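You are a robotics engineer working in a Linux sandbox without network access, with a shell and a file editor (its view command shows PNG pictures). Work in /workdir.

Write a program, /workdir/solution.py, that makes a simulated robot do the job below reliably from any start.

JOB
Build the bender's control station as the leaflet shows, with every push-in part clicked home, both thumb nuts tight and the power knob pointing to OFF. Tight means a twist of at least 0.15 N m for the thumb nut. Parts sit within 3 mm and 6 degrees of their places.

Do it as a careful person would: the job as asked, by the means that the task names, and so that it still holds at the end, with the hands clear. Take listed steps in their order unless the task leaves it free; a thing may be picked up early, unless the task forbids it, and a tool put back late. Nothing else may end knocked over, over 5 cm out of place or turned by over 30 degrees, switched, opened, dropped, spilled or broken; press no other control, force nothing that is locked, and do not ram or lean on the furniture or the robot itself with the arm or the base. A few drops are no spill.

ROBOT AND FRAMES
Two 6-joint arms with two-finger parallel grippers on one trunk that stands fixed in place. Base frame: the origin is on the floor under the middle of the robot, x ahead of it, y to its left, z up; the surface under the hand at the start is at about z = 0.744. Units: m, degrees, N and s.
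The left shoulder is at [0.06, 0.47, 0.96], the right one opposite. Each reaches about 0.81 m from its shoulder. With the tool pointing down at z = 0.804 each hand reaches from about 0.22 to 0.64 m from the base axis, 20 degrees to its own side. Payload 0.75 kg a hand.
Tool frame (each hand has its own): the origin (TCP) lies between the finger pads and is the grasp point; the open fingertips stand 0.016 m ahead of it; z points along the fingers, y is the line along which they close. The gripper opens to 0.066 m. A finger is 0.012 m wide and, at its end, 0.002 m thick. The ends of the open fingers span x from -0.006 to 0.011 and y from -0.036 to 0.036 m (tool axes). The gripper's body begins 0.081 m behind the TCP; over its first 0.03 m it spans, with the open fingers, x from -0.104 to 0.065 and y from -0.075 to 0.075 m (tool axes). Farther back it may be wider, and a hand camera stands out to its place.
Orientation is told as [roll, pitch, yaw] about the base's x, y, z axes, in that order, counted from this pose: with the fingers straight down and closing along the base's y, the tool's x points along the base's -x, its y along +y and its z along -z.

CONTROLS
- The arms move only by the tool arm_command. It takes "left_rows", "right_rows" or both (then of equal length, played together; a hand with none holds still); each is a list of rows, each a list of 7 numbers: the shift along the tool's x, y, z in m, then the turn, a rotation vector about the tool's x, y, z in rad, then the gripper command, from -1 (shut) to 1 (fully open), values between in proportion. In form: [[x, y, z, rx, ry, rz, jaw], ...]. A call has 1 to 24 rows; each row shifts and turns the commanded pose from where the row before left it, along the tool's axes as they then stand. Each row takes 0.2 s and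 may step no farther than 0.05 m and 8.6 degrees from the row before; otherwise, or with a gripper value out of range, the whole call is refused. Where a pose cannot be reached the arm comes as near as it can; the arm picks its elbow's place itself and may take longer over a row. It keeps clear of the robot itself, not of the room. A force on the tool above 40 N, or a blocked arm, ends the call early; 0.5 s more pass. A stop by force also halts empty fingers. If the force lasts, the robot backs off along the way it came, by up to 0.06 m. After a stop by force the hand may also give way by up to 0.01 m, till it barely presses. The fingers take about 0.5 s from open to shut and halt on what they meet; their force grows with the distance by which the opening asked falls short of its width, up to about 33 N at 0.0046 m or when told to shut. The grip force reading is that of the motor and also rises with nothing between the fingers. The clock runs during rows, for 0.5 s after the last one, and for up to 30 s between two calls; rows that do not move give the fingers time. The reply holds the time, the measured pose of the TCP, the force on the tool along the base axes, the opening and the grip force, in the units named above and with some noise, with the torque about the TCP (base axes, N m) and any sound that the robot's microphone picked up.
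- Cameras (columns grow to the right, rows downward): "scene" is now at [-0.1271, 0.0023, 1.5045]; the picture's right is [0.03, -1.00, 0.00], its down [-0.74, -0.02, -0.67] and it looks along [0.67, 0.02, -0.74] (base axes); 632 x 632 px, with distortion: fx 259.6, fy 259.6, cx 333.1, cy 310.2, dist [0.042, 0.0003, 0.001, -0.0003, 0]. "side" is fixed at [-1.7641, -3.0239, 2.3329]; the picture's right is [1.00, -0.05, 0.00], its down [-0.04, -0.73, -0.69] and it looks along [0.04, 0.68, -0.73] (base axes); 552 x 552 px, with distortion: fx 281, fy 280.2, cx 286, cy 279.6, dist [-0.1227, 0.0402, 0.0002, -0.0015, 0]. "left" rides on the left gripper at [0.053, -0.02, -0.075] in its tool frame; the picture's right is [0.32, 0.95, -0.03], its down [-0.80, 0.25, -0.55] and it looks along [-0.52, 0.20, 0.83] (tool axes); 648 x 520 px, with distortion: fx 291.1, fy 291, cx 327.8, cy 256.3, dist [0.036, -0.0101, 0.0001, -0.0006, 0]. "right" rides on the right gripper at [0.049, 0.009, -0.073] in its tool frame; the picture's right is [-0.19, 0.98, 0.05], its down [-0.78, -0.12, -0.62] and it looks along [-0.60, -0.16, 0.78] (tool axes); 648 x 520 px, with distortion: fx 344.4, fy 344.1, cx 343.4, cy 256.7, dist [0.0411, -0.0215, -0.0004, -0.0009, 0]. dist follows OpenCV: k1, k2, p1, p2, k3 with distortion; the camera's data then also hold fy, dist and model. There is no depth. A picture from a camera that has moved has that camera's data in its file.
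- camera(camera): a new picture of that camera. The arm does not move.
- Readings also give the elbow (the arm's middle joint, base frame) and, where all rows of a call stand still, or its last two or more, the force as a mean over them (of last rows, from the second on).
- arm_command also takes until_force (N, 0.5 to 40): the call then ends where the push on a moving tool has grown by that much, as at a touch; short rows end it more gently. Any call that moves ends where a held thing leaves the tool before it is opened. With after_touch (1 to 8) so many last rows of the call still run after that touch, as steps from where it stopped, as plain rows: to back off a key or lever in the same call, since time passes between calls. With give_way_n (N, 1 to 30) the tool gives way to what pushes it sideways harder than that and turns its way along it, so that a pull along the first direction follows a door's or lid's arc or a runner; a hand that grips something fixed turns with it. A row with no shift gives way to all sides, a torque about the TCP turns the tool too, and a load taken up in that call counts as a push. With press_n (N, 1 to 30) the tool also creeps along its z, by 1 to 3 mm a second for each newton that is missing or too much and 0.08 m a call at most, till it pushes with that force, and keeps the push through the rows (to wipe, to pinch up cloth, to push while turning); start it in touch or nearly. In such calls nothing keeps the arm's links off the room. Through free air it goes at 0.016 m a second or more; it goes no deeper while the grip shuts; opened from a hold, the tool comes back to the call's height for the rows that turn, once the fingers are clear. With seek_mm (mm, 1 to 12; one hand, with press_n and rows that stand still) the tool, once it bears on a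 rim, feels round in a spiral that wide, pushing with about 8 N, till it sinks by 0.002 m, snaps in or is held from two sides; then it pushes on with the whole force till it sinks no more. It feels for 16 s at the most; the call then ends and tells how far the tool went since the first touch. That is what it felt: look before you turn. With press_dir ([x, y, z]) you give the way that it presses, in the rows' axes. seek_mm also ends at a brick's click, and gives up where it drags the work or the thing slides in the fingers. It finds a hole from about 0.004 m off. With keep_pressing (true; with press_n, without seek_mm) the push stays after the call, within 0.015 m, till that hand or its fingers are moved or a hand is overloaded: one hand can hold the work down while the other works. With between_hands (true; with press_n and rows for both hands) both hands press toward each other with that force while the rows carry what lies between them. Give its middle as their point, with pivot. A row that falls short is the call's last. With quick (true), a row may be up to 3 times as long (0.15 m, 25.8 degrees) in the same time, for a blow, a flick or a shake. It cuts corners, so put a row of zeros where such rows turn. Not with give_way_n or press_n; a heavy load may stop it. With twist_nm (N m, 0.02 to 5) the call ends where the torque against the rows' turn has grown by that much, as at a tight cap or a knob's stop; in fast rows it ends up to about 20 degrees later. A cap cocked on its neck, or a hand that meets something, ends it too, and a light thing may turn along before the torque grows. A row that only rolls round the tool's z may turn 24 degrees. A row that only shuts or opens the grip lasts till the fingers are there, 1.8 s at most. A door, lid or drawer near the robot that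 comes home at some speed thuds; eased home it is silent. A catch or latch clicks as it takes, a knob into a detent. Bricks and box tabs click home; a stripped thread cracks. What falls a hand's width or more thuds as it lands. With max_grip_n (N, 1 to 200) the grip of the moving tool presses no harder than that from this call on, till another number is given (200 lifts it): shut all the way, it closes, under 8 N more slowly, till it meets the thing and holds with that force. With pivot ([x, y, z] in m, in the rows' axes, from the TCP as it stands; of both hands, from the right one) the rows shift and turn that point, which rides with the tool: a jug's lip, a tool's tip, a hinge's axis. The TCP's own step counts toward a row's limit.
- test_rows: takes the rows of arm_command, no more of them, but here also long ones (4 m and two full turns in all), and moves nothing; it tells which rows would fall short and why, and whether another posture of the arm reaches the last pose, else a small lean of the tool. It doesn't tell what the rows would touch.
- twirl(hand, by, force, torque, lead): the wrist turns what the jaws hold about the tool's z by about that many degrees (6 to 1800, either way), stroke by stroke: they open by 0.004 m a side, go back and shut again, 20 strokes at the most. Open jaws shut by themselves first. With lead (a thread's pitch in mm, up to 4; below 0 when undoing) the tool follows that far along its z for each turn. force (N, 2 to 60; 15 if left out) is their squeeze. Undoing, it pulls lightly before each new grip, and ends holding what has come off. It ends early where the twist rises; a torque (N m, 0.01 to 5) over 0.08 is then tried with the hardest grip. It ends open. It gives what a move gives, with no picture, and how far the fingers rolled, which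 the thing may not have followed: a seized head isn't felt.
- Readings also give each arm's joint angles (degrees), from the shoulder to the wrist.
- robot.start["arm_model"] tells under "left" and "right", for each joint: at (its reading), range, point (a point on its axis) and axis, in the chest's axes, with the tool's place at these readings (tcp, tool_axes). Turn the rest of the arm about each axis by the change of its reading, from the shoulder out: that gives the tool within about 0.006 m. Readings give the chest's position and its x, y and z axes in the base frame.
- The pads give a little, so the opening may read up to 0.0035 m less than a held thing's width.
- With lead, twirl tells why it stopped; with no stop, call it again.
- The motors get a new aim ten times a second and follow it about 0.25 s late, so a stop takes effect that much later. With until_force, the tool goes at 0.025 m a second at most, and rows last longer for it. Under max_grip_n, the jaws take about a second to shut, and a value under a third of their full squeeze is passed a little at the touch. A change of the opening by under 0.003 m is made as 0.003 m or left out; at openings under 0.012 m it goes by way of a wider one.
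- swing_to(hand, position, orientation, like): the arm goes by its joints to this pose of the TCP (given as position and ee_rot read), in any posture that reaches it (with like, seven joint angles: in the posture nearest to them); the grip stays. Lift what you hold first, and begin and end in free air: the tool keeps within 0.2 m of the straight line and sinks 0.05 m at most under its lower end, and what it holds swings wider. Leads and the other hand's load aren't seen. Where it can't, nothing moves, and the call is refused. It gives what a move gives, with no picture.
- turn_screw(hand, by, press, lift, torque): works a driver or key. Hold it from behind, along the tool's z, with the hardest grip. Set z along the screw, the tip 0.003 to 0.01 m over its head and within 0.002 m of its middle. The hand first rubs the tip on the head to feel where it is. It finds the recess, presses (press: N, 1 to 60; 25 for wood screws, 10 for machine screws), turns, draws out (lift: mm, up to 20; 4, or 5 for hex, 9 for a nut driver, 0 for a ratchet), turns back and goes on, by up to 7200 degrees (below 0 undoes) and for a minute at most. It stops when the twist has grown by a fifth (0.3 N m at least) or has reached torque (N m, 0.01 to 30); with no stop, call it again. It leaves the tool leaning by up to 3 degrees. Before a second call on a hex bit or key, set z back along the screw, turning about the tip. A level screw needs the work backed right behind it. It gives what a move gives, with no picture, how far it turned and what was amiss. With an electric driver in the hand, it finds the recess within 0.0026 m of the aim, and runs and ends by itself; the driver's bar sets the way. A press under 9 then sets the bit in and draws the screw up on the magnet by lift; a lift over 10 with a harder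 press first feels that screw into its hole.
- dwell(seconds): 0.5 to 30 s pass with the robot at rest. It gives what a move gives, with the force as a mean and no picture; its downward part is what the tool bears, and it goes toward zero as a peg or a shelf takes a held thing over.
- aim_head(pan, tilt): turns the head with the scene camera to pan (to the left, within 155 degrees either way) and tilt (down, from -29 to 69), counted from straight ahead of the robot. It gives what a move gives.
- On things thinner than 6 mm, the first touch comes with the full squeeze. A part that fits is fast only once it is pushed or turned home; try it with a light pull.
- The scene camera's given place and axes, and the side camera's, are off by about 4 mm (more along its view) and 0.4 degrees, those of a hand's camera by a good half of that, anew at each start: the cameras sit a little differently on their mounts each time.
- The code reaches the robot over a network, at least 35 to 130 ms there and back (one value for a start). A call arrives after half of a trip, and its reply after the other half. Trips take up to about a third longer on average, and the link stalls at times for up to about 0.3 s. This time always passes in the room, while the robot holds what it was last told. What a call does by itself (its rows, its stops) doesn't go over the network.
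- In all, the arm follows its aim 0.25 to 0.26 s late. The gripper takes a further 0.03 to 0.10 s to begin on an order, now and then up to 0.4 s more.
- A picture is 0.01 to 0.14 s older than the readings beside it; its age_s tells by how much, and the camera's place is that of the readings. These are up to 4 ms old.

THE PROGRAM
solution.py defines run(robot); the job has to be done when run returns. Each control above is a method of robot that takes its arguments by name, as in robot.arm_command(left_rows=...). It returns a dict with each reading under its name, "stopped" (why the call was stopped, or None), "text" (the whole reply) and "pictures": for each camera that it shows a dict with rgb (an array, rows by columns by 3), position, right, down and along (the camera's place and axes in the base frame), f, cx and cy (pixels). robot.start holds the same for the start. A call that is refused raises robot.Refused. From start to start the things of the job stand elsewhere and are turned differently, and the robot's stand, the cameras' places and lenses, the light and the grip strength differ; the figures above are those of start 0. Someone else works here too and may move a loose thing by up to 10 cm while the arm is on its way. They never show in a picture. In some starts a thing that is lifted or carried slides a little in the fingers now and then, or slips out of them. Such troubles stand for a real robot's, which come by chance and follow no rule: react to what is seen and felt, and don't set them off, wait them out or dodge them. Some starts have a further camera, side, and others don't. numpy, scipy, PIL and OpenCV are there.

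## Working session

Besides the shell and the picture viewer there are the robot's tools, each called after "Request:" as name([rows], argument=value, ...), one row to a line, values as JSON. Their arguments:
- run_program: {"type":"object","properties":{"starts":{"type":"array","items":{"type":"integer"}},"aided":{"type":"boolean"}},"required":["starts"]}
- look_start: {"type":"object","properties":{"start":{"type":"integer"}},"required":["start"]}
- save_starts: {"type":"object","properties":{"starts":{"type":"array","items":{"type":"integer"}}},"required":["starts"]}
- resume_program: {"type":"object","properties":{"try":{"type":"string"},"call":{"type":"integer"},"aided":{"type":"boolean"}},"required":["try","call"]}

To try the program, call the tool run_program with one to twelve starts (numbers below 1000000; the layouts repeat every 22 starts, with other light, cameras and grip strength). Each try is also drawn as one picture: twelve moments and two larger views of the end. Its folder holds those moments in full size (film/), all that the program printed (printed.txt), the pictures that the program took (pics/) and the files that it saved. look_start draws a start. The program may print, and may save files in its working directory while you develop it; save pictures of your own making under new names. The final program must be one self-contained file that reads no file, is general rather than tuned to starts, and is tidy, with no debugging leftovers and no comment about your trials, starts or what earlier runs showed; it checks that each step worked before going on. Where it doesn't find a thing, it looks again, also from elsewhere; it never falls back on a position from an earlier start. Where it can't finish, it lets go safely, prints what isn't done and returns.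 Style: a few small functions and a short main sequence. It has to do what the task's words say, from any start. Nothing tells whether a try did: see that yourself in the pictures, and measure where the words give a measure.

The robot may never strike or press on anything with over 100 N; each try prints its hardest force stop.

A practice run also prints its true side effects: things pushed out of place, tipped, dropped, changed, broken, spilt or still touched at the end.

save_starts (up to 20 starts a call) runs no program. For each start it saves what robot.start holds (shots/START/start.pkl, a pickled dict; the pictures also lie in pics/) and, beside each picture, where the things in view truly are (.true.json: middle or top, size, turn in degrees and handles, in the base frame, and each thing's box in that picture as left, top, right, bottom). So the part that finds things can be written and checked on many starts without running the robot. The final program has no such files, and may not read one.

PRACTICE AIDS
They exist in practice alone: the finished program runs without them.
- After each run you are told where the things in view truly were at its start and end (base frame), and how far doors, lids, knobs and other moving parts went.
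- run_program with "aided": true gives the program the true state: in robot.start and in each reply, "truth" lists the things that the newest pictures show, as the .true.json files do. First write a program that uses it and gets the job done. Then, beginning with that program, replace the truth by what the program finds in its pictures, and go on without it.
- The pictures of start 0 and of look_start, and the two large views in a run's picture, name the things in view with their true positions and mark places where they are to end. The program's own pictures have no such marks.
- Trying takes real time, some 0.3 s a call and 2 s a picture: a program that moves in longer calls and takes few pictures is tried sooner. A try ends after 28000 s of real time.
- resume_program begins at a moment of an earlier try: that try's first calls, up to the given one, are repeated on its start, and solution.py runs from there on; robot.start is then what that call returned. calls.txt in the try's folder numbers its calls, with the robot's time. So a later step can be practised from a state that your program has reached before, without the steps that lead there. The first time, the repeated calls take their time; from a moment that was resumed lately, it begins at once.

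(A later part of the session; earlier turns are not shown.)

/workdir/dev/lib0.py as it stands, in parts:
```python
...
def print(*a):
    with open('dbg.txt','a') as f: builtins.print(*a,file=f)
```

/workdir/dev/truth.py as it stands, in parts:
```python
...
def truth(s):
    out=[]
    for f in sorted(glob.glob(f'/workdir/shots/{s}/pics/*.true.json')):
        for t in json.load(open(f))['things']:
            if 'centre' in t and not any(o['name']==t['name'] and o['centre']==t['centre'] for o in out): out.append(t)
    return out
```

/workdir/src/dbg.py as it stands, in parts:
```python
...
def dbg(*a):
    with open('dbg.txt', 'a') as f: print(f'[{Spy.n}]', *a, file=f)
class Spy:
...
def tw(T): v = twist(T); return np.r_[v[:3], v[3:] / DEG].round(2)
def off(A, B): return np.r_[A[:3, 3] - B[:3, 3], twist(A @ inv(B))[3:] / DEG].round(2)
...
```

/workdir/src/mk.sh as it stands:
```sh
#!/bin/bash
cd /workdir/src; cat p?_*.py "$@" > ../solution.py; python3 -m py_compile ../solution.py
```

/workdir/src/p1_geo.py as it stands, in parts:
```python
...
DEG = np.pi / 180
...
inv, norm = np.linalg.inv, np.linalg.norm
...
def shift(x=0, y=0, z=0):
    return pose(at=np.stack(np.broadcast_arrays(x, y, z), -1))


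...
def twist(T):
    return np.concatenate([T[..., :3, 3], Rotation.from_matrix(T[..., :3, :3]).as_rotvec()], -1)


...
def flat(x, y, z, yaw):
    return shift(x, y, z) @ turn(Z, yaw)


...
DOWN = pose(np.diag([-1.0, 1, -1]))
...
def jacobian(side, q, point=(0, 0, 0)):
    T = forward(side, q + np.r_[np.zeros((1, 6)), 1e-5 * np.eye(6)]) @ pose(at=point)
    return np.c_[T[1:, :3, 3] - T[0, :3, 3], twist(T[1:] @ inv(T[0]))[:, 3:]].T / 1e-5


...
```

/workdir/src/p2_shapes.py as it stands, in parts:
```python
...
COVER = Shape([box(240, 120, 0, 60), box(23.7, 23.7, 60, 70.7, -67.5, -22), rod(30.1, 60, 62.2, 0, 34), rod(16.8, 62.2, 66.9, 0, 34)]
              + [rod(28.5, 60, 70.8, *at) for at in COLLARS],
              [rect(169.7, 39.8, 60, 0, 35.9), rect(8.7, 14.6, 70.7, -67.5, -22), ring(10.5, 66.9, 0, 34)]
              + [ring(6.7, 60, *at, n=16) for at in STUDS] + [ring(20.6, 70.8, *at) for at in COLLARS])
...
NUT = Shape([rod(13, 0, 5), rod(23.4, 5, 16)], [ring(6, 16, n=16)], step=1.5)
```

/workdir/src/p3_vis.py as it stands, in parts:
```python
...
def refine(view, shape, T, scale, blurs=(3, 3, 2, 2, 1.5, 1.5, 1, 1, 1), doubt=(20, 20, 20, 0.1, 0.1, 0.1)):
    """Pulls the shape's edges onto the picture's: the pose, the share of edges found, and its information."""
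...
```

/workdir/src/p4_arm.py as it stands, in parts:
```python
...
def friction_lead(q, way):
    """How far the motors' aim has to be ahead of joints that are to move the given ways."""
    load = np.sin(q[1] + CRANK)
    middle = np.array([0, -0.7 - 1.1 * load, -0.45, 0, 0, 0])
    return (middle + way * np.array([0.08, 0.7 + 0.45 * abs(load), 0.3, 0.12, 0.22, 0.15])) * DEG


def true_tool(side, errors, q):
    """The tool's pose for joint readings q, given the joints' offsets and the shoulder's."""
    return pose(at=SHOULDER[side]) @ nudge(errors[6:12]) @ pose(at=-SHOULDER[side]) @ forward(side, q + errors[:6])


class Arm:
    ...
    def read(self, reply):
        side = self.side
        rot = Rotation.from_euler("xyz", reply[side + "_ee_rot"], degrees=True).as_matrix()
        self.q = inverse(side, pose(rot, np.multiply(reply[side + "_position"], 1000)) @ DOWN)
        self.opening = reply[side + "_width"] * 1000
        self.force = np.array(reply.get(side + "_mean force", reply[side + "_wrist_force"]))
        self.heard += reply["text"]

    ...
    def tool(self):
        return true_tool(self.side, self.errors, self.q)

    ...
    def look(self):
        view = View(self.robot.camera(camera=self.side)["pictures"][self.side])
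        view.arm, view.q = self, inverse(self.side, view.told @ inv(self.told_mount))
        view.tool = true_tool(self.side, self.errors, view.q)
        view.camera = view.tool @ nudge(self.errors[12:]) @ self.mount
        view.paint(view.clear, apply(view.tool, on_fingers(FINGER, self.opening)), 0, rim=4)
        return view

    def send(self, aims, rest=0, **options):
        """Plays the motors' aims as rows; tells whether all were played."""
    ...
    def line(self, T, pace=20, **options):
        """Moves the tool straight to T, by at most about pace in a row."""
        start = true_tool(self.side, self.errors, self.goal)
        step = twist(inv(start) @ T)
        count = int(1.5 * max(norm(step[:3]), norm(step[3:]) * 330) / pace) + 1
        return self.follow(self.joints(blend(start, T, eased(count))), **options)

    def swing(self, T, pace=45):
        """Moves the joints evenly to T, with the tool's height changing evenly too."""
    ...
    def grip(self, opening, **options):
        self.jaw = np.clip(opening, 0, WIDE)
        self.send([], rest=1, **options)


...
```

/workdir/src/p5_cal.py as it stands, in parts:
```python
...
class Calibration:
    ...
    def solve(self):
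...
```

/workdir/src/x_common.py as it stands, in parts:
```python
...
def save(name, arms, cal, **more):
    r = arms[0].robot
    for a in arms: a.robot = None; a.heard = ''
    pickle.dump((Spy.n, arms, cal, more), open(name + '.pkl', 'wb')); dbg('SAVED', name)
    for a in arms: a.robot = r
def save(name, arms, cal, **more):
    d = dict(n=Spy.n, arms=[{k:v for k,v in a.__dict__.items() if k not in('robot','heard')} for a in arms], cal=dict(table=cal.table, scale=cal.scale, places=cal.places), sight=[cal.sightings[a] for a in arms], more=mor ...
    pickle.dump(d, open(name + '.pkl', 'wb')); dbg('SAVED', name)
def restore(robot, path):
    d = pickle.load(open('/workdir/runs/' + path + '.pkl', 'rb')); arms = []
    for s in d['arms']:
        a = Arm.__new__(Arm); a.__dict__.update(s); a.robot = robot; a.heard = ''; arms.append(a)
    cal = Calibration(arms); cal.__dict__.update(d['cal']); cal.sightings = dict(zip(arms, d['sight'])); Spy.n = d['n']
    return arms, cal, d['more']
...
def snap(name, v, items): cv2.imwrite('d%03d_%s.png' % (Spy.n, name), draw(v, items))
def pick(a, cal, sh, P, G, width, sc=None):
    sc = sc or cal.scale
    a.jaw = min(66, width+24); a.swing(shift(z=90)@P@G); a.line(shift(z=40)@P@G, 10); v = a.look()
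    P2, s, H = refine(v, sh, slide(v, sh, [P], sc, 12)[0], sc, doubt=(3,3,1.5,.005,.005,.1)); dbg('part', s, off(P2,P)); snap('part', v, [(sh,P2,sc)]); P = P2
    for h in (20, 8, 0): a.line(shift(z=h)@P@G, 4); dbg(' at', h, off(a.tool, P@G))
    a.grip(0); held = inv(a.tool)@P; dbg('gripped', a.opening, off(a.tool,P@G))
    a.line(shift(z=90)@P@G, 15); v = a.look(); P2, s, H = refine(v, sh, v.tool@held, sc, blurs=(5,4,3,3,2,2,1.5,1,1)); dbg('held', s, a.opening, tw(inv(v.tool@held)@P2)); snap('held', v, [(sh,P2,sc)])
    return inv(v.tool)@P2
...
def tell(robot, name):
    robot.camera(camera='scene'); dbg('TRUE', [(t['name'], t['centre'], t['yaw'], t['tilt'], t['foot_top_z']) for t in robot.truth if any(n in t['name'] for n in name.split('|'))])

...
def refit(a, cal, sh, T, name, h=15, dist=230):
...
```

```bash
cd /workdir; cat src/p5_cal.py src/dbg.py src/x_common.py src/x6.py; cat dev/env.py dev/truth.py dev/mont.py
```

```text
# ---------------------------------------------------------------- calibration


class Calibration:
    """Finds the arms' errors, the table's height and the kit's scale from many views of the big parts."""

    SPREAD = np.r_[np.array([1.5, 1, 1, 3, 3, 3]) * DEG, [4] * 3, [0.4 * DEG] * 3, [0.3] * 3, [0.25 * DEG] * 3]
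    NOISE = np.diag([0.15] * 3 + [0.08 * DEG] * 3) ** 2

    def __init__(self, arms):
        self.arms, self.table, self.scale = arms, 744.0, 1.0
        self.places, self.sightings = np.zeros((0, 3)), {arm: [] for arm in arms}

    def new_place(self, T):
        self.places = np.r_[self.places, [[T[0, 3], T[1, 3], yaw_of(T)]]]
        return len(self.places) - 1

    def place(self, index):
        x, y, yaw = self.places[index]
        return flat(x, y, self.table, yaw)

    def add(self, view, T, information, index, height=0):
        seen = inv(view.camera) @ T
        weight = np.linalg.cholesky(inv(inv(information) + self.NOISE)).T
        self.sightings[view.arm].append((view.q, seen[:3, :3], seen[:3, 3] / self.scale, weight, index, height))
        self.solve()

    def misses(self, state):
        (table, scale), places, out = state[36:38], state[38:].reshape(-1, 3), []
        for arm, errors in zip(self.arms, state[:36].reshape(2, 18)):
            if self.sightings[arm]:
                q, rot, at, weight, index, height = map(np.array, zip(*self.sightings[arm]))
                seen = true_tool(arm.side, errors, q) @ nudge(errors[12:]) @ arm.mount @ pose(rot, at * scale)
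                x, y, yaw = places[index].T
                out.append(np.einsum("nij,nj->ni", weight, twist(inv(seen) @ flat(x, y, table + height * scale, yaw))))
        return np.vstack(out)

    def solve(self):
        state = np.r_[self.arms[0].errors, self.arms[1].errors, self.table, self.scale, self.places.ravel()]
        usual = np.r_[np.zeros(36), 744, 1, state[38:]]
        hold = np.r_[self.SPREAD, self.SPREAD, 12, 0.06, np.tile([100, 100, 1], len(self.places))] ** -2.0
        for tolerance in (100, 30, 10, 5, 4):
            miss = self.misses(state)
            J = np.array([(self.misses(state + d) - miss).ravel() / 1e-6 for d in np.eye(len(state)) * 1e-6])
            weighted = J / np.repeat(1 + (norm(miss, axis=1) / tolerance) ** 2, 6)
            state -= np.linalg.solve(weighted @ J.T + np.diag(hold), weighted @ miss.ravel() + hold * (state - usual))
        self.arms[0].errors, self.arms[1].errors = state[:36].reshape(2, 18)
        (self.table, self.scale), self.places = state[36:38], state[38:].reshape(-1, 3)
        self.fit = norm(miss, axis=1)


# ---- development only
import pickle, time, os, sys, traceback
np.set_printoptions(precision=2, suppress=True, linewidth=220)
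LOG = []
def dbg(*a):
    with open('dbg.txt', 'a') as f: print(f'[{Spy.n}]', *a, file=f)
class Spy:
    n = 0
    def __init__(s, robot): s.r = robot; s.start = robot.start; s.Refused = robot.Refused; s.truth = robot.start.get('truth')
    def __getattr__(s, name):
        def call(**k):
            r = getattr(s.r, name)(**k); Spy.n += 1; s.last = r
            if r.get('truth'): s.truth = r['truth']
            if name != 'camera':
                for l in r['text'].split('\n'):
                    if not l.startswith(('time', 'left_', 'right_', 'chest', 'head', 'left joints', 'right joints', 'stops so far')): dbg('   >>', l)
            return r
        return call
def true_pose(t): return flat(t['centre'][0] * 1e3, t['centre'][1] * 1e3, t['foot_top_z'][0] * 1e3, t['yaw'] * DEG)
def draw(v, items, k=2, crop=None):
    im = cv2.resize(v.rgb[..., ::-1], None, fx=k, fy=k, interpolation=cv2.INTER_CUBIC); U = []
    for sh, T, sc in items:
        u = v.edges(sh, T, sc)[1]; U.append(u)
        for p in u: cv2.circle(im, tuple(((p + .5) * k - .5).round().astype(int).tolist()), 0 if k < 3 else 1, (255, 0, 255), -1)
    if crop:
        c = (v.project(apply(items[0][1], items[0][0].corners.mean(0))) * k).astype(int); im = cv2.getRectSubPix(im, (crop, crop), (float(c[0]) + .5, float(c[1]) + .5))
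    return im
def tw(T): v = twist(T); return np.r_[v[:3], v[3:] / DEG].round(2)
def off(A, B): return np.r_[A[:3, 3] - B[:3, 3], twist(A @ inv(B))[3:] / DEG].round(2)
def slim(v):
    import copy
    v = copy.copy(v); v.image = None
    if hasattr(v, 'arm'): v.side = v.arm.side; v.arm = None
    return v.__dict__
def fat(d):
    v = View.__new__(View); v.__dict__.update(d); v.image = cv2.GaussianBlur(np.sqrt(v.rgb.astype(np.float32) + 10) * 22, (0, 0), 0.7); return v

def view_pose(arm, at, dist, lean, spin=0, aside=0):
    T = leaning((0,0,0), arm.bearing(at) + aside*DEG, lean*DEG, spin*DEG)
    eye = arm.mount[:3, 3]; gaze = unit(np.array([24, 0, 15]) - eye)
    return pose(T[:3, :3], at - apply(T, eye + dist * gaze))
def park(arm): arm.swing(leaning((300, -HANDED[arm.side]*400, 960), arm.bearing((300,-HANDED[arm.side]*400)), 0))
def things(robot, name): return [true_pose(t) for t in robot.truth if name in t['name'] and 'centre' in t]
def calib(robot):
    arms = [Arm(robot, s) for s in ('left', 'right')]; cal = Calibration(arms)
    B = things(robot, 'station base')[0]; k = cal.new_place(B)
    for a in arms: dbg(a.side, 'mount', off(a.mount, a.told_mount)); park(a)
    for a in arms:
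        for i,(dist, lean, spin, aside) in enumerate([(280,25,0,0),(330,40,0,0),(260,30,40,0),(250,35,0,35),(260,35,-45,-35),(250,30,-40,0),(250,35,0,-35),(250,35,60,35),(230,20,0,0),(300,50,0,0)]):
            at = apply(cal.place(k), (0,0,15))
            for more in range(0,40,5):
                T = view_pose(a, at, dist+2*more, lean+more, spin, aside)
                if slack(a.joints(T)) > 3*DEG and T[2,3] > cal.table+110: break
            else: continue
            a.swing(T); v = a.look(); G = cal.place(k)
            Gs = slide(v, BASE, [pose(at=(G[:3,3]-v.camera[:3,3])*f) @ G @ turn(Z, d*DEG) for d in ((-6,-3,0,3,6) if i<2 else (0,)) for f in ((-.08,-.04,0,.04,.08) if i<3 else (0,))], cal.scale, 50 if i<5 else 15)[:3]
            G, s, H = max((refine(v, BASE, refine(v, BASE, G, cal.scale)[0], cal.scale) for G in Gs), key=lambda r: r[1])
            pre = off(G, cal.place(k))
            if s > .5: cal.add(v, G, H, k)
            dbg(a.side, i, more, 'score %.2f' % s, pre, 'scale %.3f table %.1f' % (cal.scale, cal.table), 'arm err', off(a.tool, T))
        park(a)
    dbg(cal.fit, off(cal.place(k), B))
    for a in arms: dbg(a.errors / np.r_[[DEG]*6,1,1,1,[DEG]*3,1,1,1,[DEG]*3])
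    return arms, cal
def save(name, arms, cal, **more):
    r = arms[0].robot
    for a in arms: a.robot = None; a.heard = ''
    pickle.dump((Spy.n, arms, cal, more), open(name + '.pkl', 'wb')); dbg('SAVED', name)
    for a in arms: a.robot = r
def save(name, arms, cal, **more):
    d = dict(n=Spy.n, arms=[{k:v for k,v in a.__dict__.items() if k not in('robot','heard')} for a in arms], cal=dict(table=cal.table, scale=cal.scale, places=cal.places), sight=[cal.sightings[a] for a in arms], more=more)
    pickle.dump(d, open(name + '.pkl', 'wb')); dbg('SAVED', name)
def restore(robot, path):
    d = pickle.load(open('/workdir/runs/' + path + '.pkl', 'rb')); arms = []
    for s in d['arms']:
        a = Arm.__new__(Arm); a.__dict__.update(s); a.robot = robot; a.heard = ''; arms.append(a)
    cal = Calibration(arms); cal.__dict__.update(d['cal']); cal.sightings = dict(zip(arms, d['sight'])); Spy.n = d['n']
    return arms, cal, d['more']
def hold(z, yaw, lean, deep=10): return flat(0,0,z,yaw*DEG) @ turn(Y,-lean*DEG) @ DOWN @ shift(-4,0,-deep)
def best_grasp(a, P, S, z, yaws, syms):
    c = [(abs(l)-min(min(slack(a.joints(P@hold(z,y,l))), slack(a.joints(S@turn(Z,s*DEG)@hold(z,y,l))))/DEG,20)*1.5, y, l, s) for y in yaws for s in syms for l in range(-30,50,5)
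         if min(slack(a.joints(P@hold(z,y,l))), slack(a.joints(S@turn(Z,s*DEG)@hold(z,y,l))))>2*DEG]
    _, y, l, s = min(c); dbg('grasp', y, l, s); return hold(z,y,l), turn(Z,s*DEG)
def snap(name, v, items): cv2.imwrite('d%03d_%s.png' % (Spy.n, name), draw(v, items))
def pick(a, cal, sh, P, G, width, sc=None):
    sc = sc or cal.scale
    a.jaw = min(66, width+24); a.swing(shift(z=90)@P@G); a.line(shift(z=40)@P@G, 10); v = a.look()
    P2, s, H = refine(v, sh, slide(v, sh, [P], sc, 12)[0], sc, doubt=(3,3,1.5,.005,.005,.1)); dbg('part', s, off(P2,P)); snap('part', v, [(sh,P2,sc)]); P = P2
    for h in (20, 8, 0): a.line(shift(z=h)@P@G, 4); dbg(' at', h, off(a.tool, P@G))
    a.grip(0); held = inv(a.tool)@P; dbg('gripped', a.opening, off(a.tool,P@G))
    a.line(shift(z=90)@P@G, 15); v = a.look(); P2, s, H = refine(v, sh, v.tool@held, sc, blurs=(5,4,3,3,2,2,1.5,1,1)); dbg('held', s, a.opening, tw(inv(v.tool@held)@P2)); snap('held', v, [(sh,P2,sc)])
    return inv(v.tool)@P2
def push(a, f, point=(0,0,0), rest=3, n=3, q=None):
    q = a.q if q is None else q
    J = jacobian(a.side, q + a.errors[:6], point)
    aim = q + friction_lead(q, np.array([0,1,0,0,0,0])) + J[:3].T @ np.array(f, float) / STIFFNESS
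    return a.send(np.linspace(a.aim, aim, n+1)[1:], rest=rest)
def tell(robot, name):
    robot.camera(camera='scene'); dbg('TRUE', [(t['name'], t['centre'], t['yaw'], t['tilt'], t['foot_top_z']) for t in robot.truth if any(n in t['name'] for n in name.split('|'))])

def put(a, S, held, width):
    a.swing(shift(z=85)@S@inv(held))
    for h in (30,10,3): a.line(shift(z=h)@S@inv(held), 8)
    a.line(shift(z=-2)@S@inv(held), 3, touching=True); dbg('put', tw(inv(S)@a.tool@held), a.force)
    a.grip(width+20); a.line(shift(z=85)@S@inv(held), 12)
def refit(a, cal, sh, T, name, h=15, dist=230):
    at = apply(T,(0,0,h))
    for lean in range(5,45,5):
        V = view_pose(a, at, dist, lean)
        if slack(a.joints(V))>3*DEG: break
    a.swing(V); v = a.look()
    T2, s, H = refine(v, sh, slide(v, sh, [T@turn(Z,d*DEG) for d in range(-20,21,4)], cal.scale, 50)[0], cal.scale); dbg('refit', name, s, off(T2,T)); snap(name, v, [(sh,T2,cal.scale)])
    return v, T2, H
def run(robot):
    robot = Spy(robot); arms, cal = calib(robot); L, R = arms; sc = cal.scale; z = cal.table
    for a, sh, P, S, zz, yaws, syms, w, k in ((R,RELAY,flat(423,-74,z,150*DEG),flat(420,-280,z,150*DEG),25,(0,180),(0,180),22,sc),(L,NUT,flat(322,139,z,0),flat(290,220,z,0),9,range(0,360,30),range(0,360,30),24,1)):
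        G, sym = best_grasp(a, P, S, zz, yaws, syms); held = pick(a, cal, sh, P, G, w, k); put(a, S@sym, held, w)
    B = cal.place(0); W = flat(335,0,z,-90*DEG); K = shift(-67.5*sc,-24*sc,0); a = L
    G, _ = best_grasp(a, B@K, W@K, 26, (0,90,180,270), (0,)); G = K@G
    a.jaw = 52; a.swing(shift(z=90)@B@G)
    for h in (40,15,0): a.line(shift(z=h)@B@G, 8)
    a.grip(0); dbg('block', a.opening)
    for T in blend(B, W, np.arange(1,5)/4): a.line(T@G, 10, touching=True); dbg(off(a.tool,T@G), a.force, a.opening)
    a.goal = a.q; a.follow([a.q], touching=True); a.grip(52); a.line(shift(z=90)@a.tool)
    k = None
    for a in (L,R):
        v, B, H = refit(a, cal, BASE, W, 'base'); k = k or cal.new_place(B); cal.add(v,B,H,k); park(a)
    v, C, H = refit(L, cal, COVER, flat(572,310,z,-77*DEG), 'cover', 50); cal.add(v,C,H,cal.new_place(C)); dbg(cal.fit, cal.table, cal.scale)
    save('moved', arms, cal)
    a = L; C = cal.place(2); B = cal.place(1); sc = cal.scale; S = B@shift(z=4*sc); K = shift(-22.5*sc,-22*sc,0)
    G, _ = best_grasp(a, C@K, S@K, 68*sc, (135,315), (0,)); G = K@G
    a.jaw = 48; a.swing(shift(z=50)@C@G); a.line(shift(z=25)@C@G, 6); v=a.look(); C2,s,H = refine(v,COVER,C,sc); dbg('cover',s,off(C2,C)); snap('c',v,[(COVER,C2,sc)]); C=C2
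    for h in (12,5,0): a.line(shift(z=h)@C@G, 4)
    a.grip(0); dbg('collar', a.opening, off(a.tool,C@G)); held = inv(a.tool)@C
    def inhand():
        v=a.look(); P2,s,H = refine(v,COVER,v.tool@held,sc,blurs=(8,6,5,4,3,3,2,2,1.5,1,1)); dbg('held',s,tw(inv(v.tool@held)@P2),a.force,a.opening); snap('h',v,[(COVER,P2,sc)]); return inv(v.tool)@P2
    a.line(shift(z=20)@C@G, 4); held = inhand()
    a.line(shift(z=100)@C@G, 10); held = inhand()
    a.swing(shift(z=100)@S@inv(held), 20); held = inhand()
    for h in (80,50,30,20,15): a.line(shift(z=h)@S@inv(held), 5); dbg(h, tw(inv(S)@a.tool@held), a.force)
    held = inhand(); save('over', arms, cal, S=S, held=held)
    a.send([], rest=2, press_n=10, seek_mm=4, press_dir=list(map(float,-a.tool[2,:3]))); dbg('seek', tw(inv(S)@a.tool@held), a.force, a.opening); held = inhand(); dbg(tw(inv(S)@a.tool@held))
    a.grip(48); a.line(shift(z=70)@a.tool); refit(a, cal, COVER, S, 'cover', 50); tell(robot, 'station')
import glob,sys
sys.path.insert(0,'/workdir/dev')
for f in sorted(glob.glob('/workdir/src/p?_*.py'))+['/workdir/src/dbg.py']: exec(compile(open(f).read(),f,'exec'))
from mont import mont
import json,glob,numpy as np
def truth(s):
    out=[]
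    for f in sorted(glob.glob(f'/workdir/shots/{s}/pics/*.true.json')):
        for t in json.load(open(f))['things']:
            if 'centre' in t and not any(o['name']==t['name'] and o['centre']==t['centre'] for o in out): out.append(t)
    return out
import sys,cv2,numpy as np,os
def mont(ims,cols,out,scale=1):
    ims=[cv2.resize(i,None,fx=scale,fy=scale,interpolation=cv2.INTER_AREA if scale<1 else cv2.INTER_CUBIC) for i in ims]
    h=max(i.shape[0] for i in ims); w=max(i.shape[1] for i in ims)
    rows=(len(ims)+cols-1)//cols; M=np.zeros((h*rows,w*cols,3),np.uint8)
    for k,i in enumerate(ims): M[k//cols*h:k//cols*h+i.shape[0],k%cols*w:k%cols*w+i.shape[1]]=i
    cv2.imwrite(out,M)
if __name__=='__main__':
    out,cols,scale=sys.argv[1],int(sys.argv[2]),float(sys.argv[3]); ims=[]
    for f in sys.argv[4:]:
        i=cv2.imread(f); cv2.putText(i,os.path.basename(f)[:-4],(5,20),0,0.6,(0,255,255),2); ims.append(i)
    mont(ims,cols,out,scale)
```

View /workdir/start0/pics/000_scene.png

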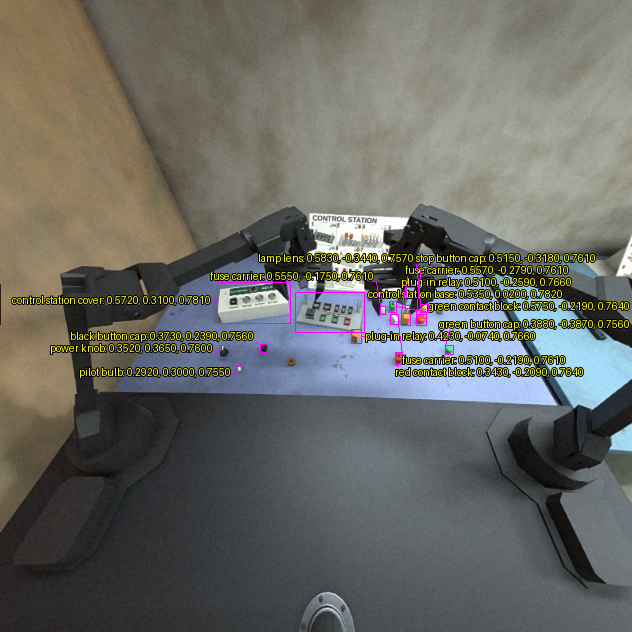

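```bash
cd /workdir; ls runs runs/014_start0 runs/014_start0/film; tail -40 runs/014_start0/dbg.txt; python3 -c "
import sys; sys.path.insert(0,'dev')
from truth import truth
for t in truth(0): print(t)
"
```

```text
runs:
002_start1
004_start0
005_start0
006_start1
006_start15
006_start19
006_start8
007_start0
009_start0
009_start8
010_start0
011_start0
011_start1
011_start8
012_start0
013_start0
014_start0

runs/014_start0:
calls.txt
d042_part.png
d048_held.png
d058_part.png
d064_held.png
d087_base.png
d091_base.png
d094_cover.png
d097_c.png
d103_h.png
d105_h.png
d108_h.png
d114_h.png
d116_h.png
d120_cover.png
dbg.txt
film
film.png
moved.pkl
over.pkl
pics
printed.txt
solution.py

runs/014_start0/film:
00_0s.png
01_20s.png
02_35s.png
03_58s.png
04_78s.png
05_102s.png
06_115s.png
07_136s.png
08_166s.png
09_198s.png
10_223s.png
11_261s.png
[48] held 0.8612621009406305 21.5 [ 1.09  1.1  -0.31  0.05 -1.62  0.2 ]
[53] put [ 0.59  0.58 -1.44  0.12 -0.03 -0.11] [ 2.  -0.6  3. ]
[55] grasp 0 0 300
[58] part 0.6775103719850142 [-1.07 -0.66  3.68  0.03 -0.02 -0.5 ]
[59]  at 20 [ 0.35 -0.25 20.05  0.02  0.12  0.11]
[60]  at 8 [ 0.71 -0.92  9.04 -0.19 -0.08  0.19]
[61]  at 0 [ 0.28 -0.06 -0.36 -0.1   0.04  0.08]
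[62] gripped 23.900000000000002 [ 0.18  0.03 -0.66 -0.1   0.04 -0.22]
[64] held 0.6438095833475923 23.900000000000002 [-0.26 -0.37 -0.98  0.94 -0.16  0.11]
[69] put [ 0.68  1.12  2.68  0.15 -0.38 -0.07] [-0.7  1.4 14.5]
[71] grasp 270 -10 0
[77] block 31.5
[78] [ 4.68  6.64 -4.66  0.25 -0.1   1.56] [ 9.9 -5.2 -4.4] 31.5
[79] [ 6.61  6.45 -5.82  0.11 -0.15  1.32] [ 6.9 -4.6 -4.3] 31.7
[80] [ 5.33  5.69 -6.34  0.26  0.29  1.14] [ 6.3 -5.  -5.7] 31.9
[81] [ 3.84  2.93 -6.13  0.39  0.23  1.27] [ 5.  -4.9 -8.1] 32.300000000000004
[87] refit base 0.7794112225857369 [17.51  6.51 -0.08 -0.09  0.21  5.56]
[91] refit base 0.3408769699531603 [14.63  4.92  4.59  0.88 -1.12  6.69]
[94] refit cover 0.8102371148639854 [ 0.34  2.07 -0.78 -0.03 -0.12  0.52]
[94] [ 1.63  4.76  1.24  3.67  3.54  5.    1.79  1.96  2.35  1.7   1.66  3.56  1.48  1.59  1.43  1.44  1.96  2.2   2.28 29.84] 745.1774050396805 1.0199757780560477
[94] SAVED moved
[94] grasp 135 0 0
[97] cover 0.8211444184183931 [-0.26  0.04 -0.2   0.07 -0.05 -0.  ]
[101] collar 28.299999999999997 [-1.03  1.2  -2.24 -0.02  0.16  0.06]
[103] held 0.7746986599782988 [-0.9  -1.24 -0.38  0.07 -0.14 -0.08] [-0.4  0.4 -6.4] 28.299999999999997
[105] held 0.7560543797085889 [ 0.01  0.   -0.02 -0.01  0.01  0.02] [-0.1  0.  -5.3] 28.299999999999997
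[108] held 0.7842824867609113 [-0.14  0.   -0.1  -0.09  0.05  0.07] [-1.5  4.  -4. ] 28.299999999999997
[109] 80 [ 3.12  0.64 83.97  0.07 -0.4  -0.18] [ 0.8 -1.4  0.6]
[110] 50 [ 1.55 -0.69 52.26  0.13 -0.34 -0.14] [ 1.8 -1.5 -0.2]
[111] 30 [ 0.46 -1.38 30.89  0.11 -0.2  -0.18] [-0.7  0.5 -0.6]
[112] 20 [ 1.09 -0.39 21.33  0.11 -0.06 -0.19] [ 0.6 -1.6 -0.7]
[113] 15 [ 1.11 -0.31 15.38  0.18 -0.13 -0.2 ] [ 1.5 -2.2 -0.1]
[114] held 0.7795325596143596 [-0.02  0.01 -0.02  0.01  0.01  0.  ] [ 1.5 -2.2 -0.1] 28.299999999999997
[114] SAVED over
[115]    >> the left tool went since the first touch: [-0.0016, 0.0037, 0.0001]
[115] seek [-3.16 -1.39  0.7  -0.54 -0.14 -0.33] [-0.9   0.89  7.12] 28.5
[116] held 0.7659442103323122 [-0.24  0.51  0.03  0.5   0.24  0.51] [-0.9   0.89  7.12] 28.5
[116] [-3.4  -0.87  0.73 -0.04  0.11  0.18]
[120] refit cover 0.8575893212381668 [-0.78  3.1   1.57  0.05 -0.36  0.18]
[121] TRUE [('control station base', [0.35, 0.01, 0.782], -84.0, 0, [0.744, 0.82]), ('control station cover', [0.35, 0.009, 0.787], -84.0, 0, [0.75, 0.823])]
{'name': 'control station base', 'centre': [0.535, 0.02, 0.782], 'size': [0.246, 0.123, 0.075], 'yaw': -100.0, 'tilt': 0, 'foot_top_z': [0.744, 0.82], 'box': [141, 166, 328, 315]}
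{'name': 'control station cover', 'centre': [0.572, 0.31, 0.781], 'size': [0.246, 0.123, 0.073], 'yaw': -77.0, 'tilt': 0, 'foot_top_z': [0.744, 0.817], 'box': [329, 268, 505, 352]}
{'name': 'plug-in relay', 'centre': [0.423, -0.074, 0.766], 'size': [0.028, 0.023, 0.044], 'yaw': 150.0, 'tilt': 0, 'foot_top_z': [0.744, 0.788], 'box': [132, 128, 178, 169]}
{'name': 'plug-in relay', 'centre': [0.51, -0.259, 0.766], 'size': [0.028, 0.023, 0.044], 'yaw': 177.0, 'tilt': 0, 'foot_top_z': [0.744, 0.788], 'box': [-7, 160, 5, 187]}
{'name': 'fuse carrier', 'centre': [0.555, -0.175, 0.761], 'size': [0.013, 0.029, 0.033], 'yaw': -172.0, 'tilt': 0, 'foot_top_z': [0.744, 0.777]}
{'name': 'fuse carrier', 'centre': [0.51, -0.219, 0.761], 'size': [0.013, 0.029, 0.033], 'yaw': -66.0, 'tilt': 0, 'foot_top_z': [0.744, 0.777], 'box': [-2, 167, 43, 199]}
{'name': 'fuse carrier', 'centre': [0.557, -0.279, 0.761], 'size': [0.013, 0.029, 0.033], 'yaw': -58.0, 'tilt': 0, 'foot_top_z': [0.744, 0.777]}
{'name': 'green contact block', 'centre': [0.575, -0.219, 0.764], 'size': [0.016, 0.029, 0.039], 'yaw': 93.0, 'tilt': 0, 'foot_top_z': [0.744, 0.783]}
{'name': 'green contact block', 'centre': [0.626, -0.146, 0.764], 'size': [0.016, 0.029, 0.039], 'yaw': -6.0, 'tilt': 0, 'foot_top_z': [0.744, 0.783]}
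{'name': 'red contact block', 'centre': [0.343, -0.209, 0.764], 'size': [0.016, 0.029, 0.039], 'yaw': -94.0, 'tilt': 0, 'foot_top_z': [0.744, 0.783], 'box': [-8, -11, 17, 32]}
{'name': 'green button cap', 'centre': [0.388, -0.387, 0.756], 'size': [0.024, 0.024, 0.023], 'yaw': -99.0, 'tilt': 0, 'foot_top_z': [0.744, 0.767]}
{'name': 'black button cap', 'centre': [0.373, 0.239, 0.756], 'size': [0.024, 0.024, 0.023], 'yaw': -118.0, 'tilt': 0, 'foot_top_z': [0.744, 0.767], 'box': [412, 171, 433, 193]}
{'name': 'stop button cap', 'centre': [0.515, -0.318, 0.761], 'size': [0.036, 0.036, 0.033], 'yaw': -78.0, 'tilt': 0, 'foot_top_z': [0.744, 0.777]}
{'name': 'power knob', 'centre': [0.352, 0.365, 0.76], 'size': [0.029, 0.036, 0.031], 'yaw': -80.0, 'tilt': 0, 'foot_top_z': [0.744, 0.775], 'box': [503, 180, 533, 210]}
{'name': 'pilot bulb', 'centre': [0.292, 0.3, 0.755], 'size': [0.013, 0.013, 0.021], 'yaw': -44.0, 'tilt': 0, 'foot_top_z': [0.744, 0.766], 'box': [491, 125, 509, 138]}
{'name': 'lamp lens', 'centre': [0.583, -0.344, 0.757], 'size': [0.027, 0.027, 0.025], 'yaw': -76.0, 'tilt': 0, 'foot_top_z': [0.744, 0.769]}
```

```bash
cd /workdir/src; cat > x7.py <<'EOF'
def down(a): return list(map(float,-a.tool[2,:3]))
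def run(robot):
    robot = Spy(robot); arms, cal, more = restore(robot, '014_start0/over'); L, R = arms; sc = cal.scale; z = cal.table; S = more['S']; held = more['held']; a = L
    a.send([], rest=2, press_n=10, seek_mm=4, press_dir=down(a)); dbg('seek', tw(inv(S)@a.tool@held), a.force, a.opening)
    a.grip(48); a.line(shift(z=70)@a.tool); v, C, H = refit(a, cal, COVER, S, 'cover', 50)
    save('covered', arms, cal, C=C)
    P = flat(290,220,z,0); G = flat(0,0,20,-40*DEG)@DOWN
    held = pick(a, cal, NUT, P, G, 24, 1); dbg('nut in tool', tw(held@DOWN))
    S = C@shift(-100*sc,32*sc,60*sc); S = flat(*S[:3,3],0)
    a.swing(shift(z=60)@S@inv(held)); v = a.look(); C2,s,H = refine(v,COVER,C,sc); dbg('cover',s,off(C2,C)); snap('c',v,[(COVER,C2,sc),(NUT,v.tool@held,1)])
    S = C2@shift(-100*sc,32*sc,60*sc); S = flat(*S[:3,3],0)
    for h in (30,18,13): a.line(shift(z=h)@S@inv(held), 5); dbg(h, tw(inv(S)@a.tool@held), a.force)
    snap('n',a.look(),[(COVER,C2,sc)]); save('nutover', arms, cal, C=C2, S=S, held=held)
    a.send([], rest=2, press_n=6, seek_mm=3, press_dir=down(a)); dbg('seek', tw(inv(S)@a.tool@held), a.force, a.opening)
    snap('n',a.look(),[(COVER,C2,sc)]); tell(robot,'nut'); save('nuton', arms, cal, C=C2, S=S, held=held)
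    for i in range(3):
        r = robot.twirl(hand=a.side, by=1800, force=15, torque=0.25, lead=1); a.read(r); dbg('twirl', r['time'], r['stopped'], tw(inv(S)@a.tool@held), a.force, a.opening)
        snap('n',a.look(),[(COVER,C2,sc)]); dbg([t for t in robot.truth if 'nut' in t['name']])
    a.aim = a.goal = a.q; a.grip(44); a.line(shift(z=70)@a.tool); refit(a, cal, COVER, C, 'cover', 50); tell(robot, 'station|nut')
EOF
./mk.sh dbg.py x_common.py x7.py
```

```text
(no output)
```

Request:
resume_program(try="014_start0", call=114, aided=true)

```text
start 0: the program ran to its end; ended at 335 s after 35 calls; force stops 0; side effects: none; picture: runs/015_start0/film.png
truly, at the start (base frame, m): control station base middle [0.535, 0.02, 0.782], turned -100.0 degrees; control station cover middle [0.572, 0.31, 0.781], turned -77.0 degrees; plug-in relay middle [0.423, -0.074, 0.766], turned 150.0 degrees; plug-in relay middle [0.51, -0.259, 0.766], turned 177.0 degrees; fuse carrier middle [0.555, -0.175, 0.761], turned -172.0 degrees; fuse carrier middle [0.51, -0.219, 0.761], turned -66.0 degrees; fuse carrier middle [0.557, -0.279, 0.761], turned -58.0 degrees; green contact block middle [0.575, -0.219, 0.764], turned 93.0 degrees; green contact block middle [0.626, -0.146, 0.764], turned -6.0 degrees; red contact block middle [0.343, -0.209, 0.764], turned -94.0 degrees; green button cap middle [0.388, -0.387, 0.756], turned -99.0 degrees; black button cap middle [0.373, 0.239, 0.756], turned -118.0 degrees; stop button cap middle [0.515, -0.318, 0.761], turned -78.0 degrees; power knob middle [0.352, 0.365, 0.76], turned -80.0 degrees; pilot bulb middle [0.292, 0.3, 0.755], turned -44.0 degrees; lamp lens middle [0.583, -0.344, 0.757], turned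 -76.0 degrees
truly, at the end (base frame, m): control station base middle [0.349, 0.01, 0.782], turned -85.0 degrees; control station cover middle [0.349, 0.01, 0.787], turned -84.0 degrees; plug-in relay middle [0.418, -0.281, 0.766], turned 150.0 degrees; plug-in relay middle [0.51, -0.259, 0.766], turned 177.0 degrees; fuse carrier middle [0.555, -0.175, 0.761], turned -172.0 degrees; fuse carrier middle [0.51, -0.219, 0.761], turned -66.0 degrees; fuse carrier middle [0.557, -0.279, 0.761], turned -58.0 degrees; green contact block middle [0.575, -0.219, 0.764], turned 93.0 degrees; green contact block middle [0.626, -0.146, 0.764], turned -6.0 degrees; red contact block middle [0.343, -0.209, 0.764], turned -94.0 degrees; green button cap middle [0.388, -0.387, 0.756], turned -99.0 degrees; black button cap middle [0.384, 0.252, 0.756], turned -121.0 degrees; stop button cap middle [0.515, -0.318, 0.761], turned -78.0 degrees; power knob middle [0.352, 0.365, 0.76], turned -80.0 degrees; pilot bulb middle [0.292, 0.3, 0.755], turned -44.0 degrees; lamp lens middle [0.583, -0.344, 0.757], turned -76.0 degrees
```

```bash
cd /workdir; d=$(ls -d runs/* | tail -1); echo $d; cat $d/dbg.txt; python3 dev/mont.py v/a.png 3 0.45 $d/d*.png
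```

```text
runs/015_start0
[115]    >> the left tool went since the first touch: [-0.002, 0.0047, 0.0]
[115] seek [-3.61 -1.03  1.22 -0.04 -0.49 -0.33] [-1.27  1.    7.09] 28.299999999999997
[119] refit cover 0.8252959714090345 [-1.36  3.95  1.43  0.02 -0.26 -0.01]
[119] SAVED covered
[122] part 0.6730487306984757 [ 0.84 -1.16  3.89 -0.86 -0.85 -0.66]
[123]  at 20 [ 4.03 -3.4  13.19 -0.49 -0.23 -0.15]
[124]  at 8 [ 1.77 -0.87  3.58 -0.64 -0.22 -0.27]
[125]  at 0 [ 1.18  0.62 -1.8  -0.02 -0.09 -0.16]
[126] gripped 23.900000000000002 [ 1.67  0.92 -2.01 -0.08 -0.17 -0.16]
[128] held 0.7302752108808597 23.900000000000002 [ 0.35  1.33 -1.12  0.58  0.36 -0.37]
[128] nut in tool [  1.28  -0.56  19.1   -0.45   0.74 -39.79]
[130] cover 0.7697646323834824 [0.3  0.26 0.05 0.01 0.22 0.01]
[131] 30 [-3.51 -2.49 35.93 -0.28 -0.45  0.44] [ 0.5 -1.3  1.4]
[132] 18 [-1.55 -2.98 20.85  0.1  -0.11  0.42] [ 0.2 -1.2  2.3]
[133] 13 [-0.77 -2.08 15.23 -0.15 -0.41 -0.19] [ 0.6 -1.   1.4]
[134] SAVED nutover
[135]    >> the left tool went since the first touch: [0.0052, 0.0003, -0.0015]
[135] seek [ 5.18 -2.45  9.62 -0.3  -0.93  0.61] [-0.02  0.59  7.72] 23.8
[137] TRUE []
[137] SAVED nuton
[138]    >> fingers rolled: 160.0
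[138]    >> strokes: 2
[138]    >> stopped: the grip shut on nothing
[138] twirl 320.5 the grip shut on nothing [ -8.33  -3.96  12.57  -1.21   2.19 175.78] [-0.56 -0.4   5.5 ] 15.0
[139] []
[140]    >> fingers rolled: 0.0
[140]    >> strokes: 0
[140]    >> stopped: the grip shut on nothing
[140] twirl 321.4 the grip shut on nothing [ -7.13  -3.46  13.68  -1.64   2.15 175.68] [ 1.1 -1.8  1. ] 0.0
[141] []
[142]    >> fingers rolled: 0.0
[142]    >> strokes: 0
[142]    >> stopped: the jaws are shut, and hold nothing
[142] twirl 323.7 the jaws are shut, and hold nothing [ -7.13  -3.46  13.68  -1.64   2.15 175.68] [ 1.28 -1.41  0.32] 0.0
[143] []
[148] refit cover 0.8394875622346458 [-0.74 -0.26  0.1  -0.05  0.14  0.26]
[149] TRUE [('control station base', [0.349, 0.01, 0.782], -85.0, 0, [0.744, 0.82]), ('control station cover', [0.349, 0.01, 0.787], -84.0, 0, [0.75, 0.823])]
```

View /workdir/v/a.png

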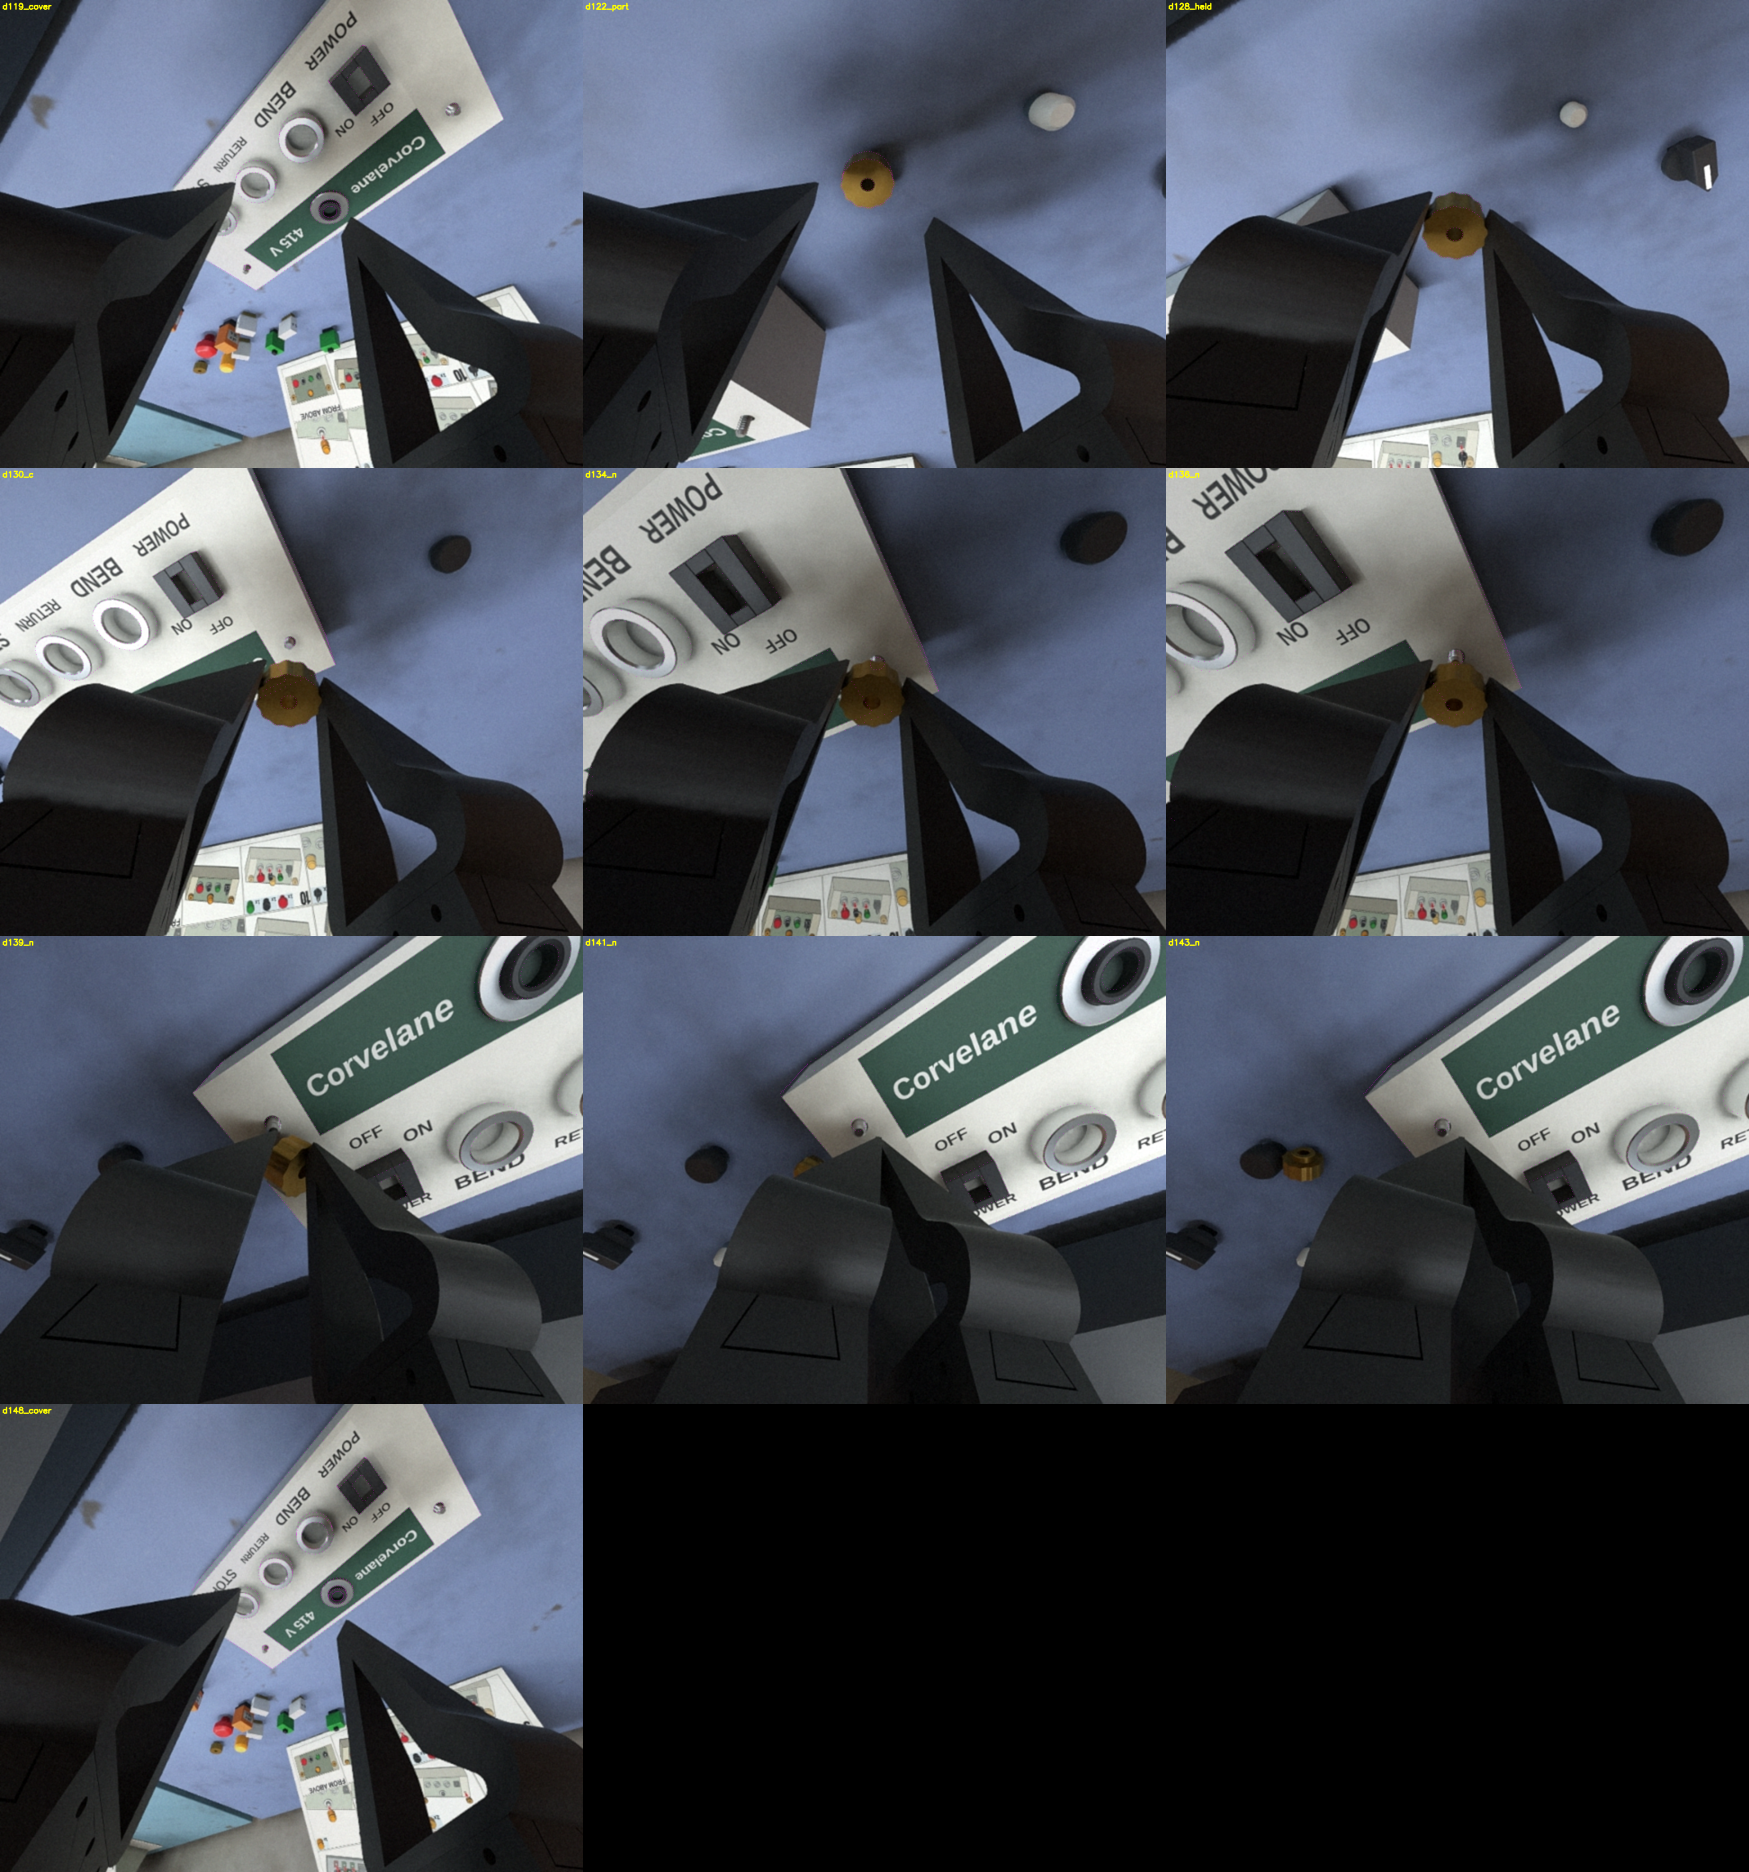

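```bash
cd /workdir/src; cat >> x_common.py <<'EOF'
def down(a): return list(map(float,-a.tool[2,:3]))
def landing(a, held, S, q=None):
    q = (a.q if q is None else q).copy()
    for _ in range(3):
        J = jacobian(a.side, q + a.errors[:6], held[:3,3]); T = true_tool(a.side, a.errors, q) @ held
        q[1] += (S[2,3]-T[2,3]) / J[2,1]
    T = true_tool(a.side, a.errors, q) @ held
    return q, np.r_[S[:3,3]-T[:3,3], twist(S@inv(T))[5]], J
def centre(a, held, S, n=5):
    lead = np.zeros(6); W = [3,4,5]
    for i in range(n):
        q, e, J = landing(a, held, S); d = np.zeros(6); d[[1,3,4,5]] = np.linalg.solve(J[[0,1,2,5]][:,[1,3,4,5]], e); d[1] = 0
        dbg('centre', i, e[:2], 'yaw %.2f'%(e[3]/DEG), 'h %.1f' % ((a.tool@held)[2,3]-S[2,3]), d/DEG, a.q/DEG)
        if i == 0: aim = a.q + friction_lead(a.q, np.array([0,0,0,1,-1,1]))
        aim = aim + d
        back = np.array([0,0,0,-1,1,-1])*DEG
        a.send([aim+back, aim+back, aim+back/2, aim])
    q, e, J = landing(a, held, S); dbg('centred', e[:2]); return q
EOF
cat > x8.py <<'EOF'
def run(robot):
    robot = Spy(robot); arms, cal, more = restore(robot, '015_start0/nutover'); L, R = arms; sc = cal.scale; z = cal.table; S = more['S']; held = more['held']; C = more['C']; a = L
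    v = a.look(); C2,s,H = refine(v,COVER,C,sc); dbg('cover',s,off(C2,C)); N,s,H = refine(v,NUT,v.tool@held,1); dbg('nut',s,off(N,v.tool@held))
    E = shift(z=9.5)@S
    q = centre(a, held, E, 6)
    for i in range(8):
        aim = a.aim.copy(); aim[1] += (.8 if i==0 else .25)*DEG
        a.send([aim]); dbg('down', tw(inv(S)@a.tool@held), a.force, (a.aim-a.q)/DEG)
        if i in (3,7): cv2.imwrite('d%03d.png'%Spy.n, a.look().rgb[130:330,220:420,::-1])
    save('nuton', arms, cal, C=C2, S=S, held=held)
EOF
./mk.sh dbg.py x_common.py x8.py
```

```text
(no output)
```

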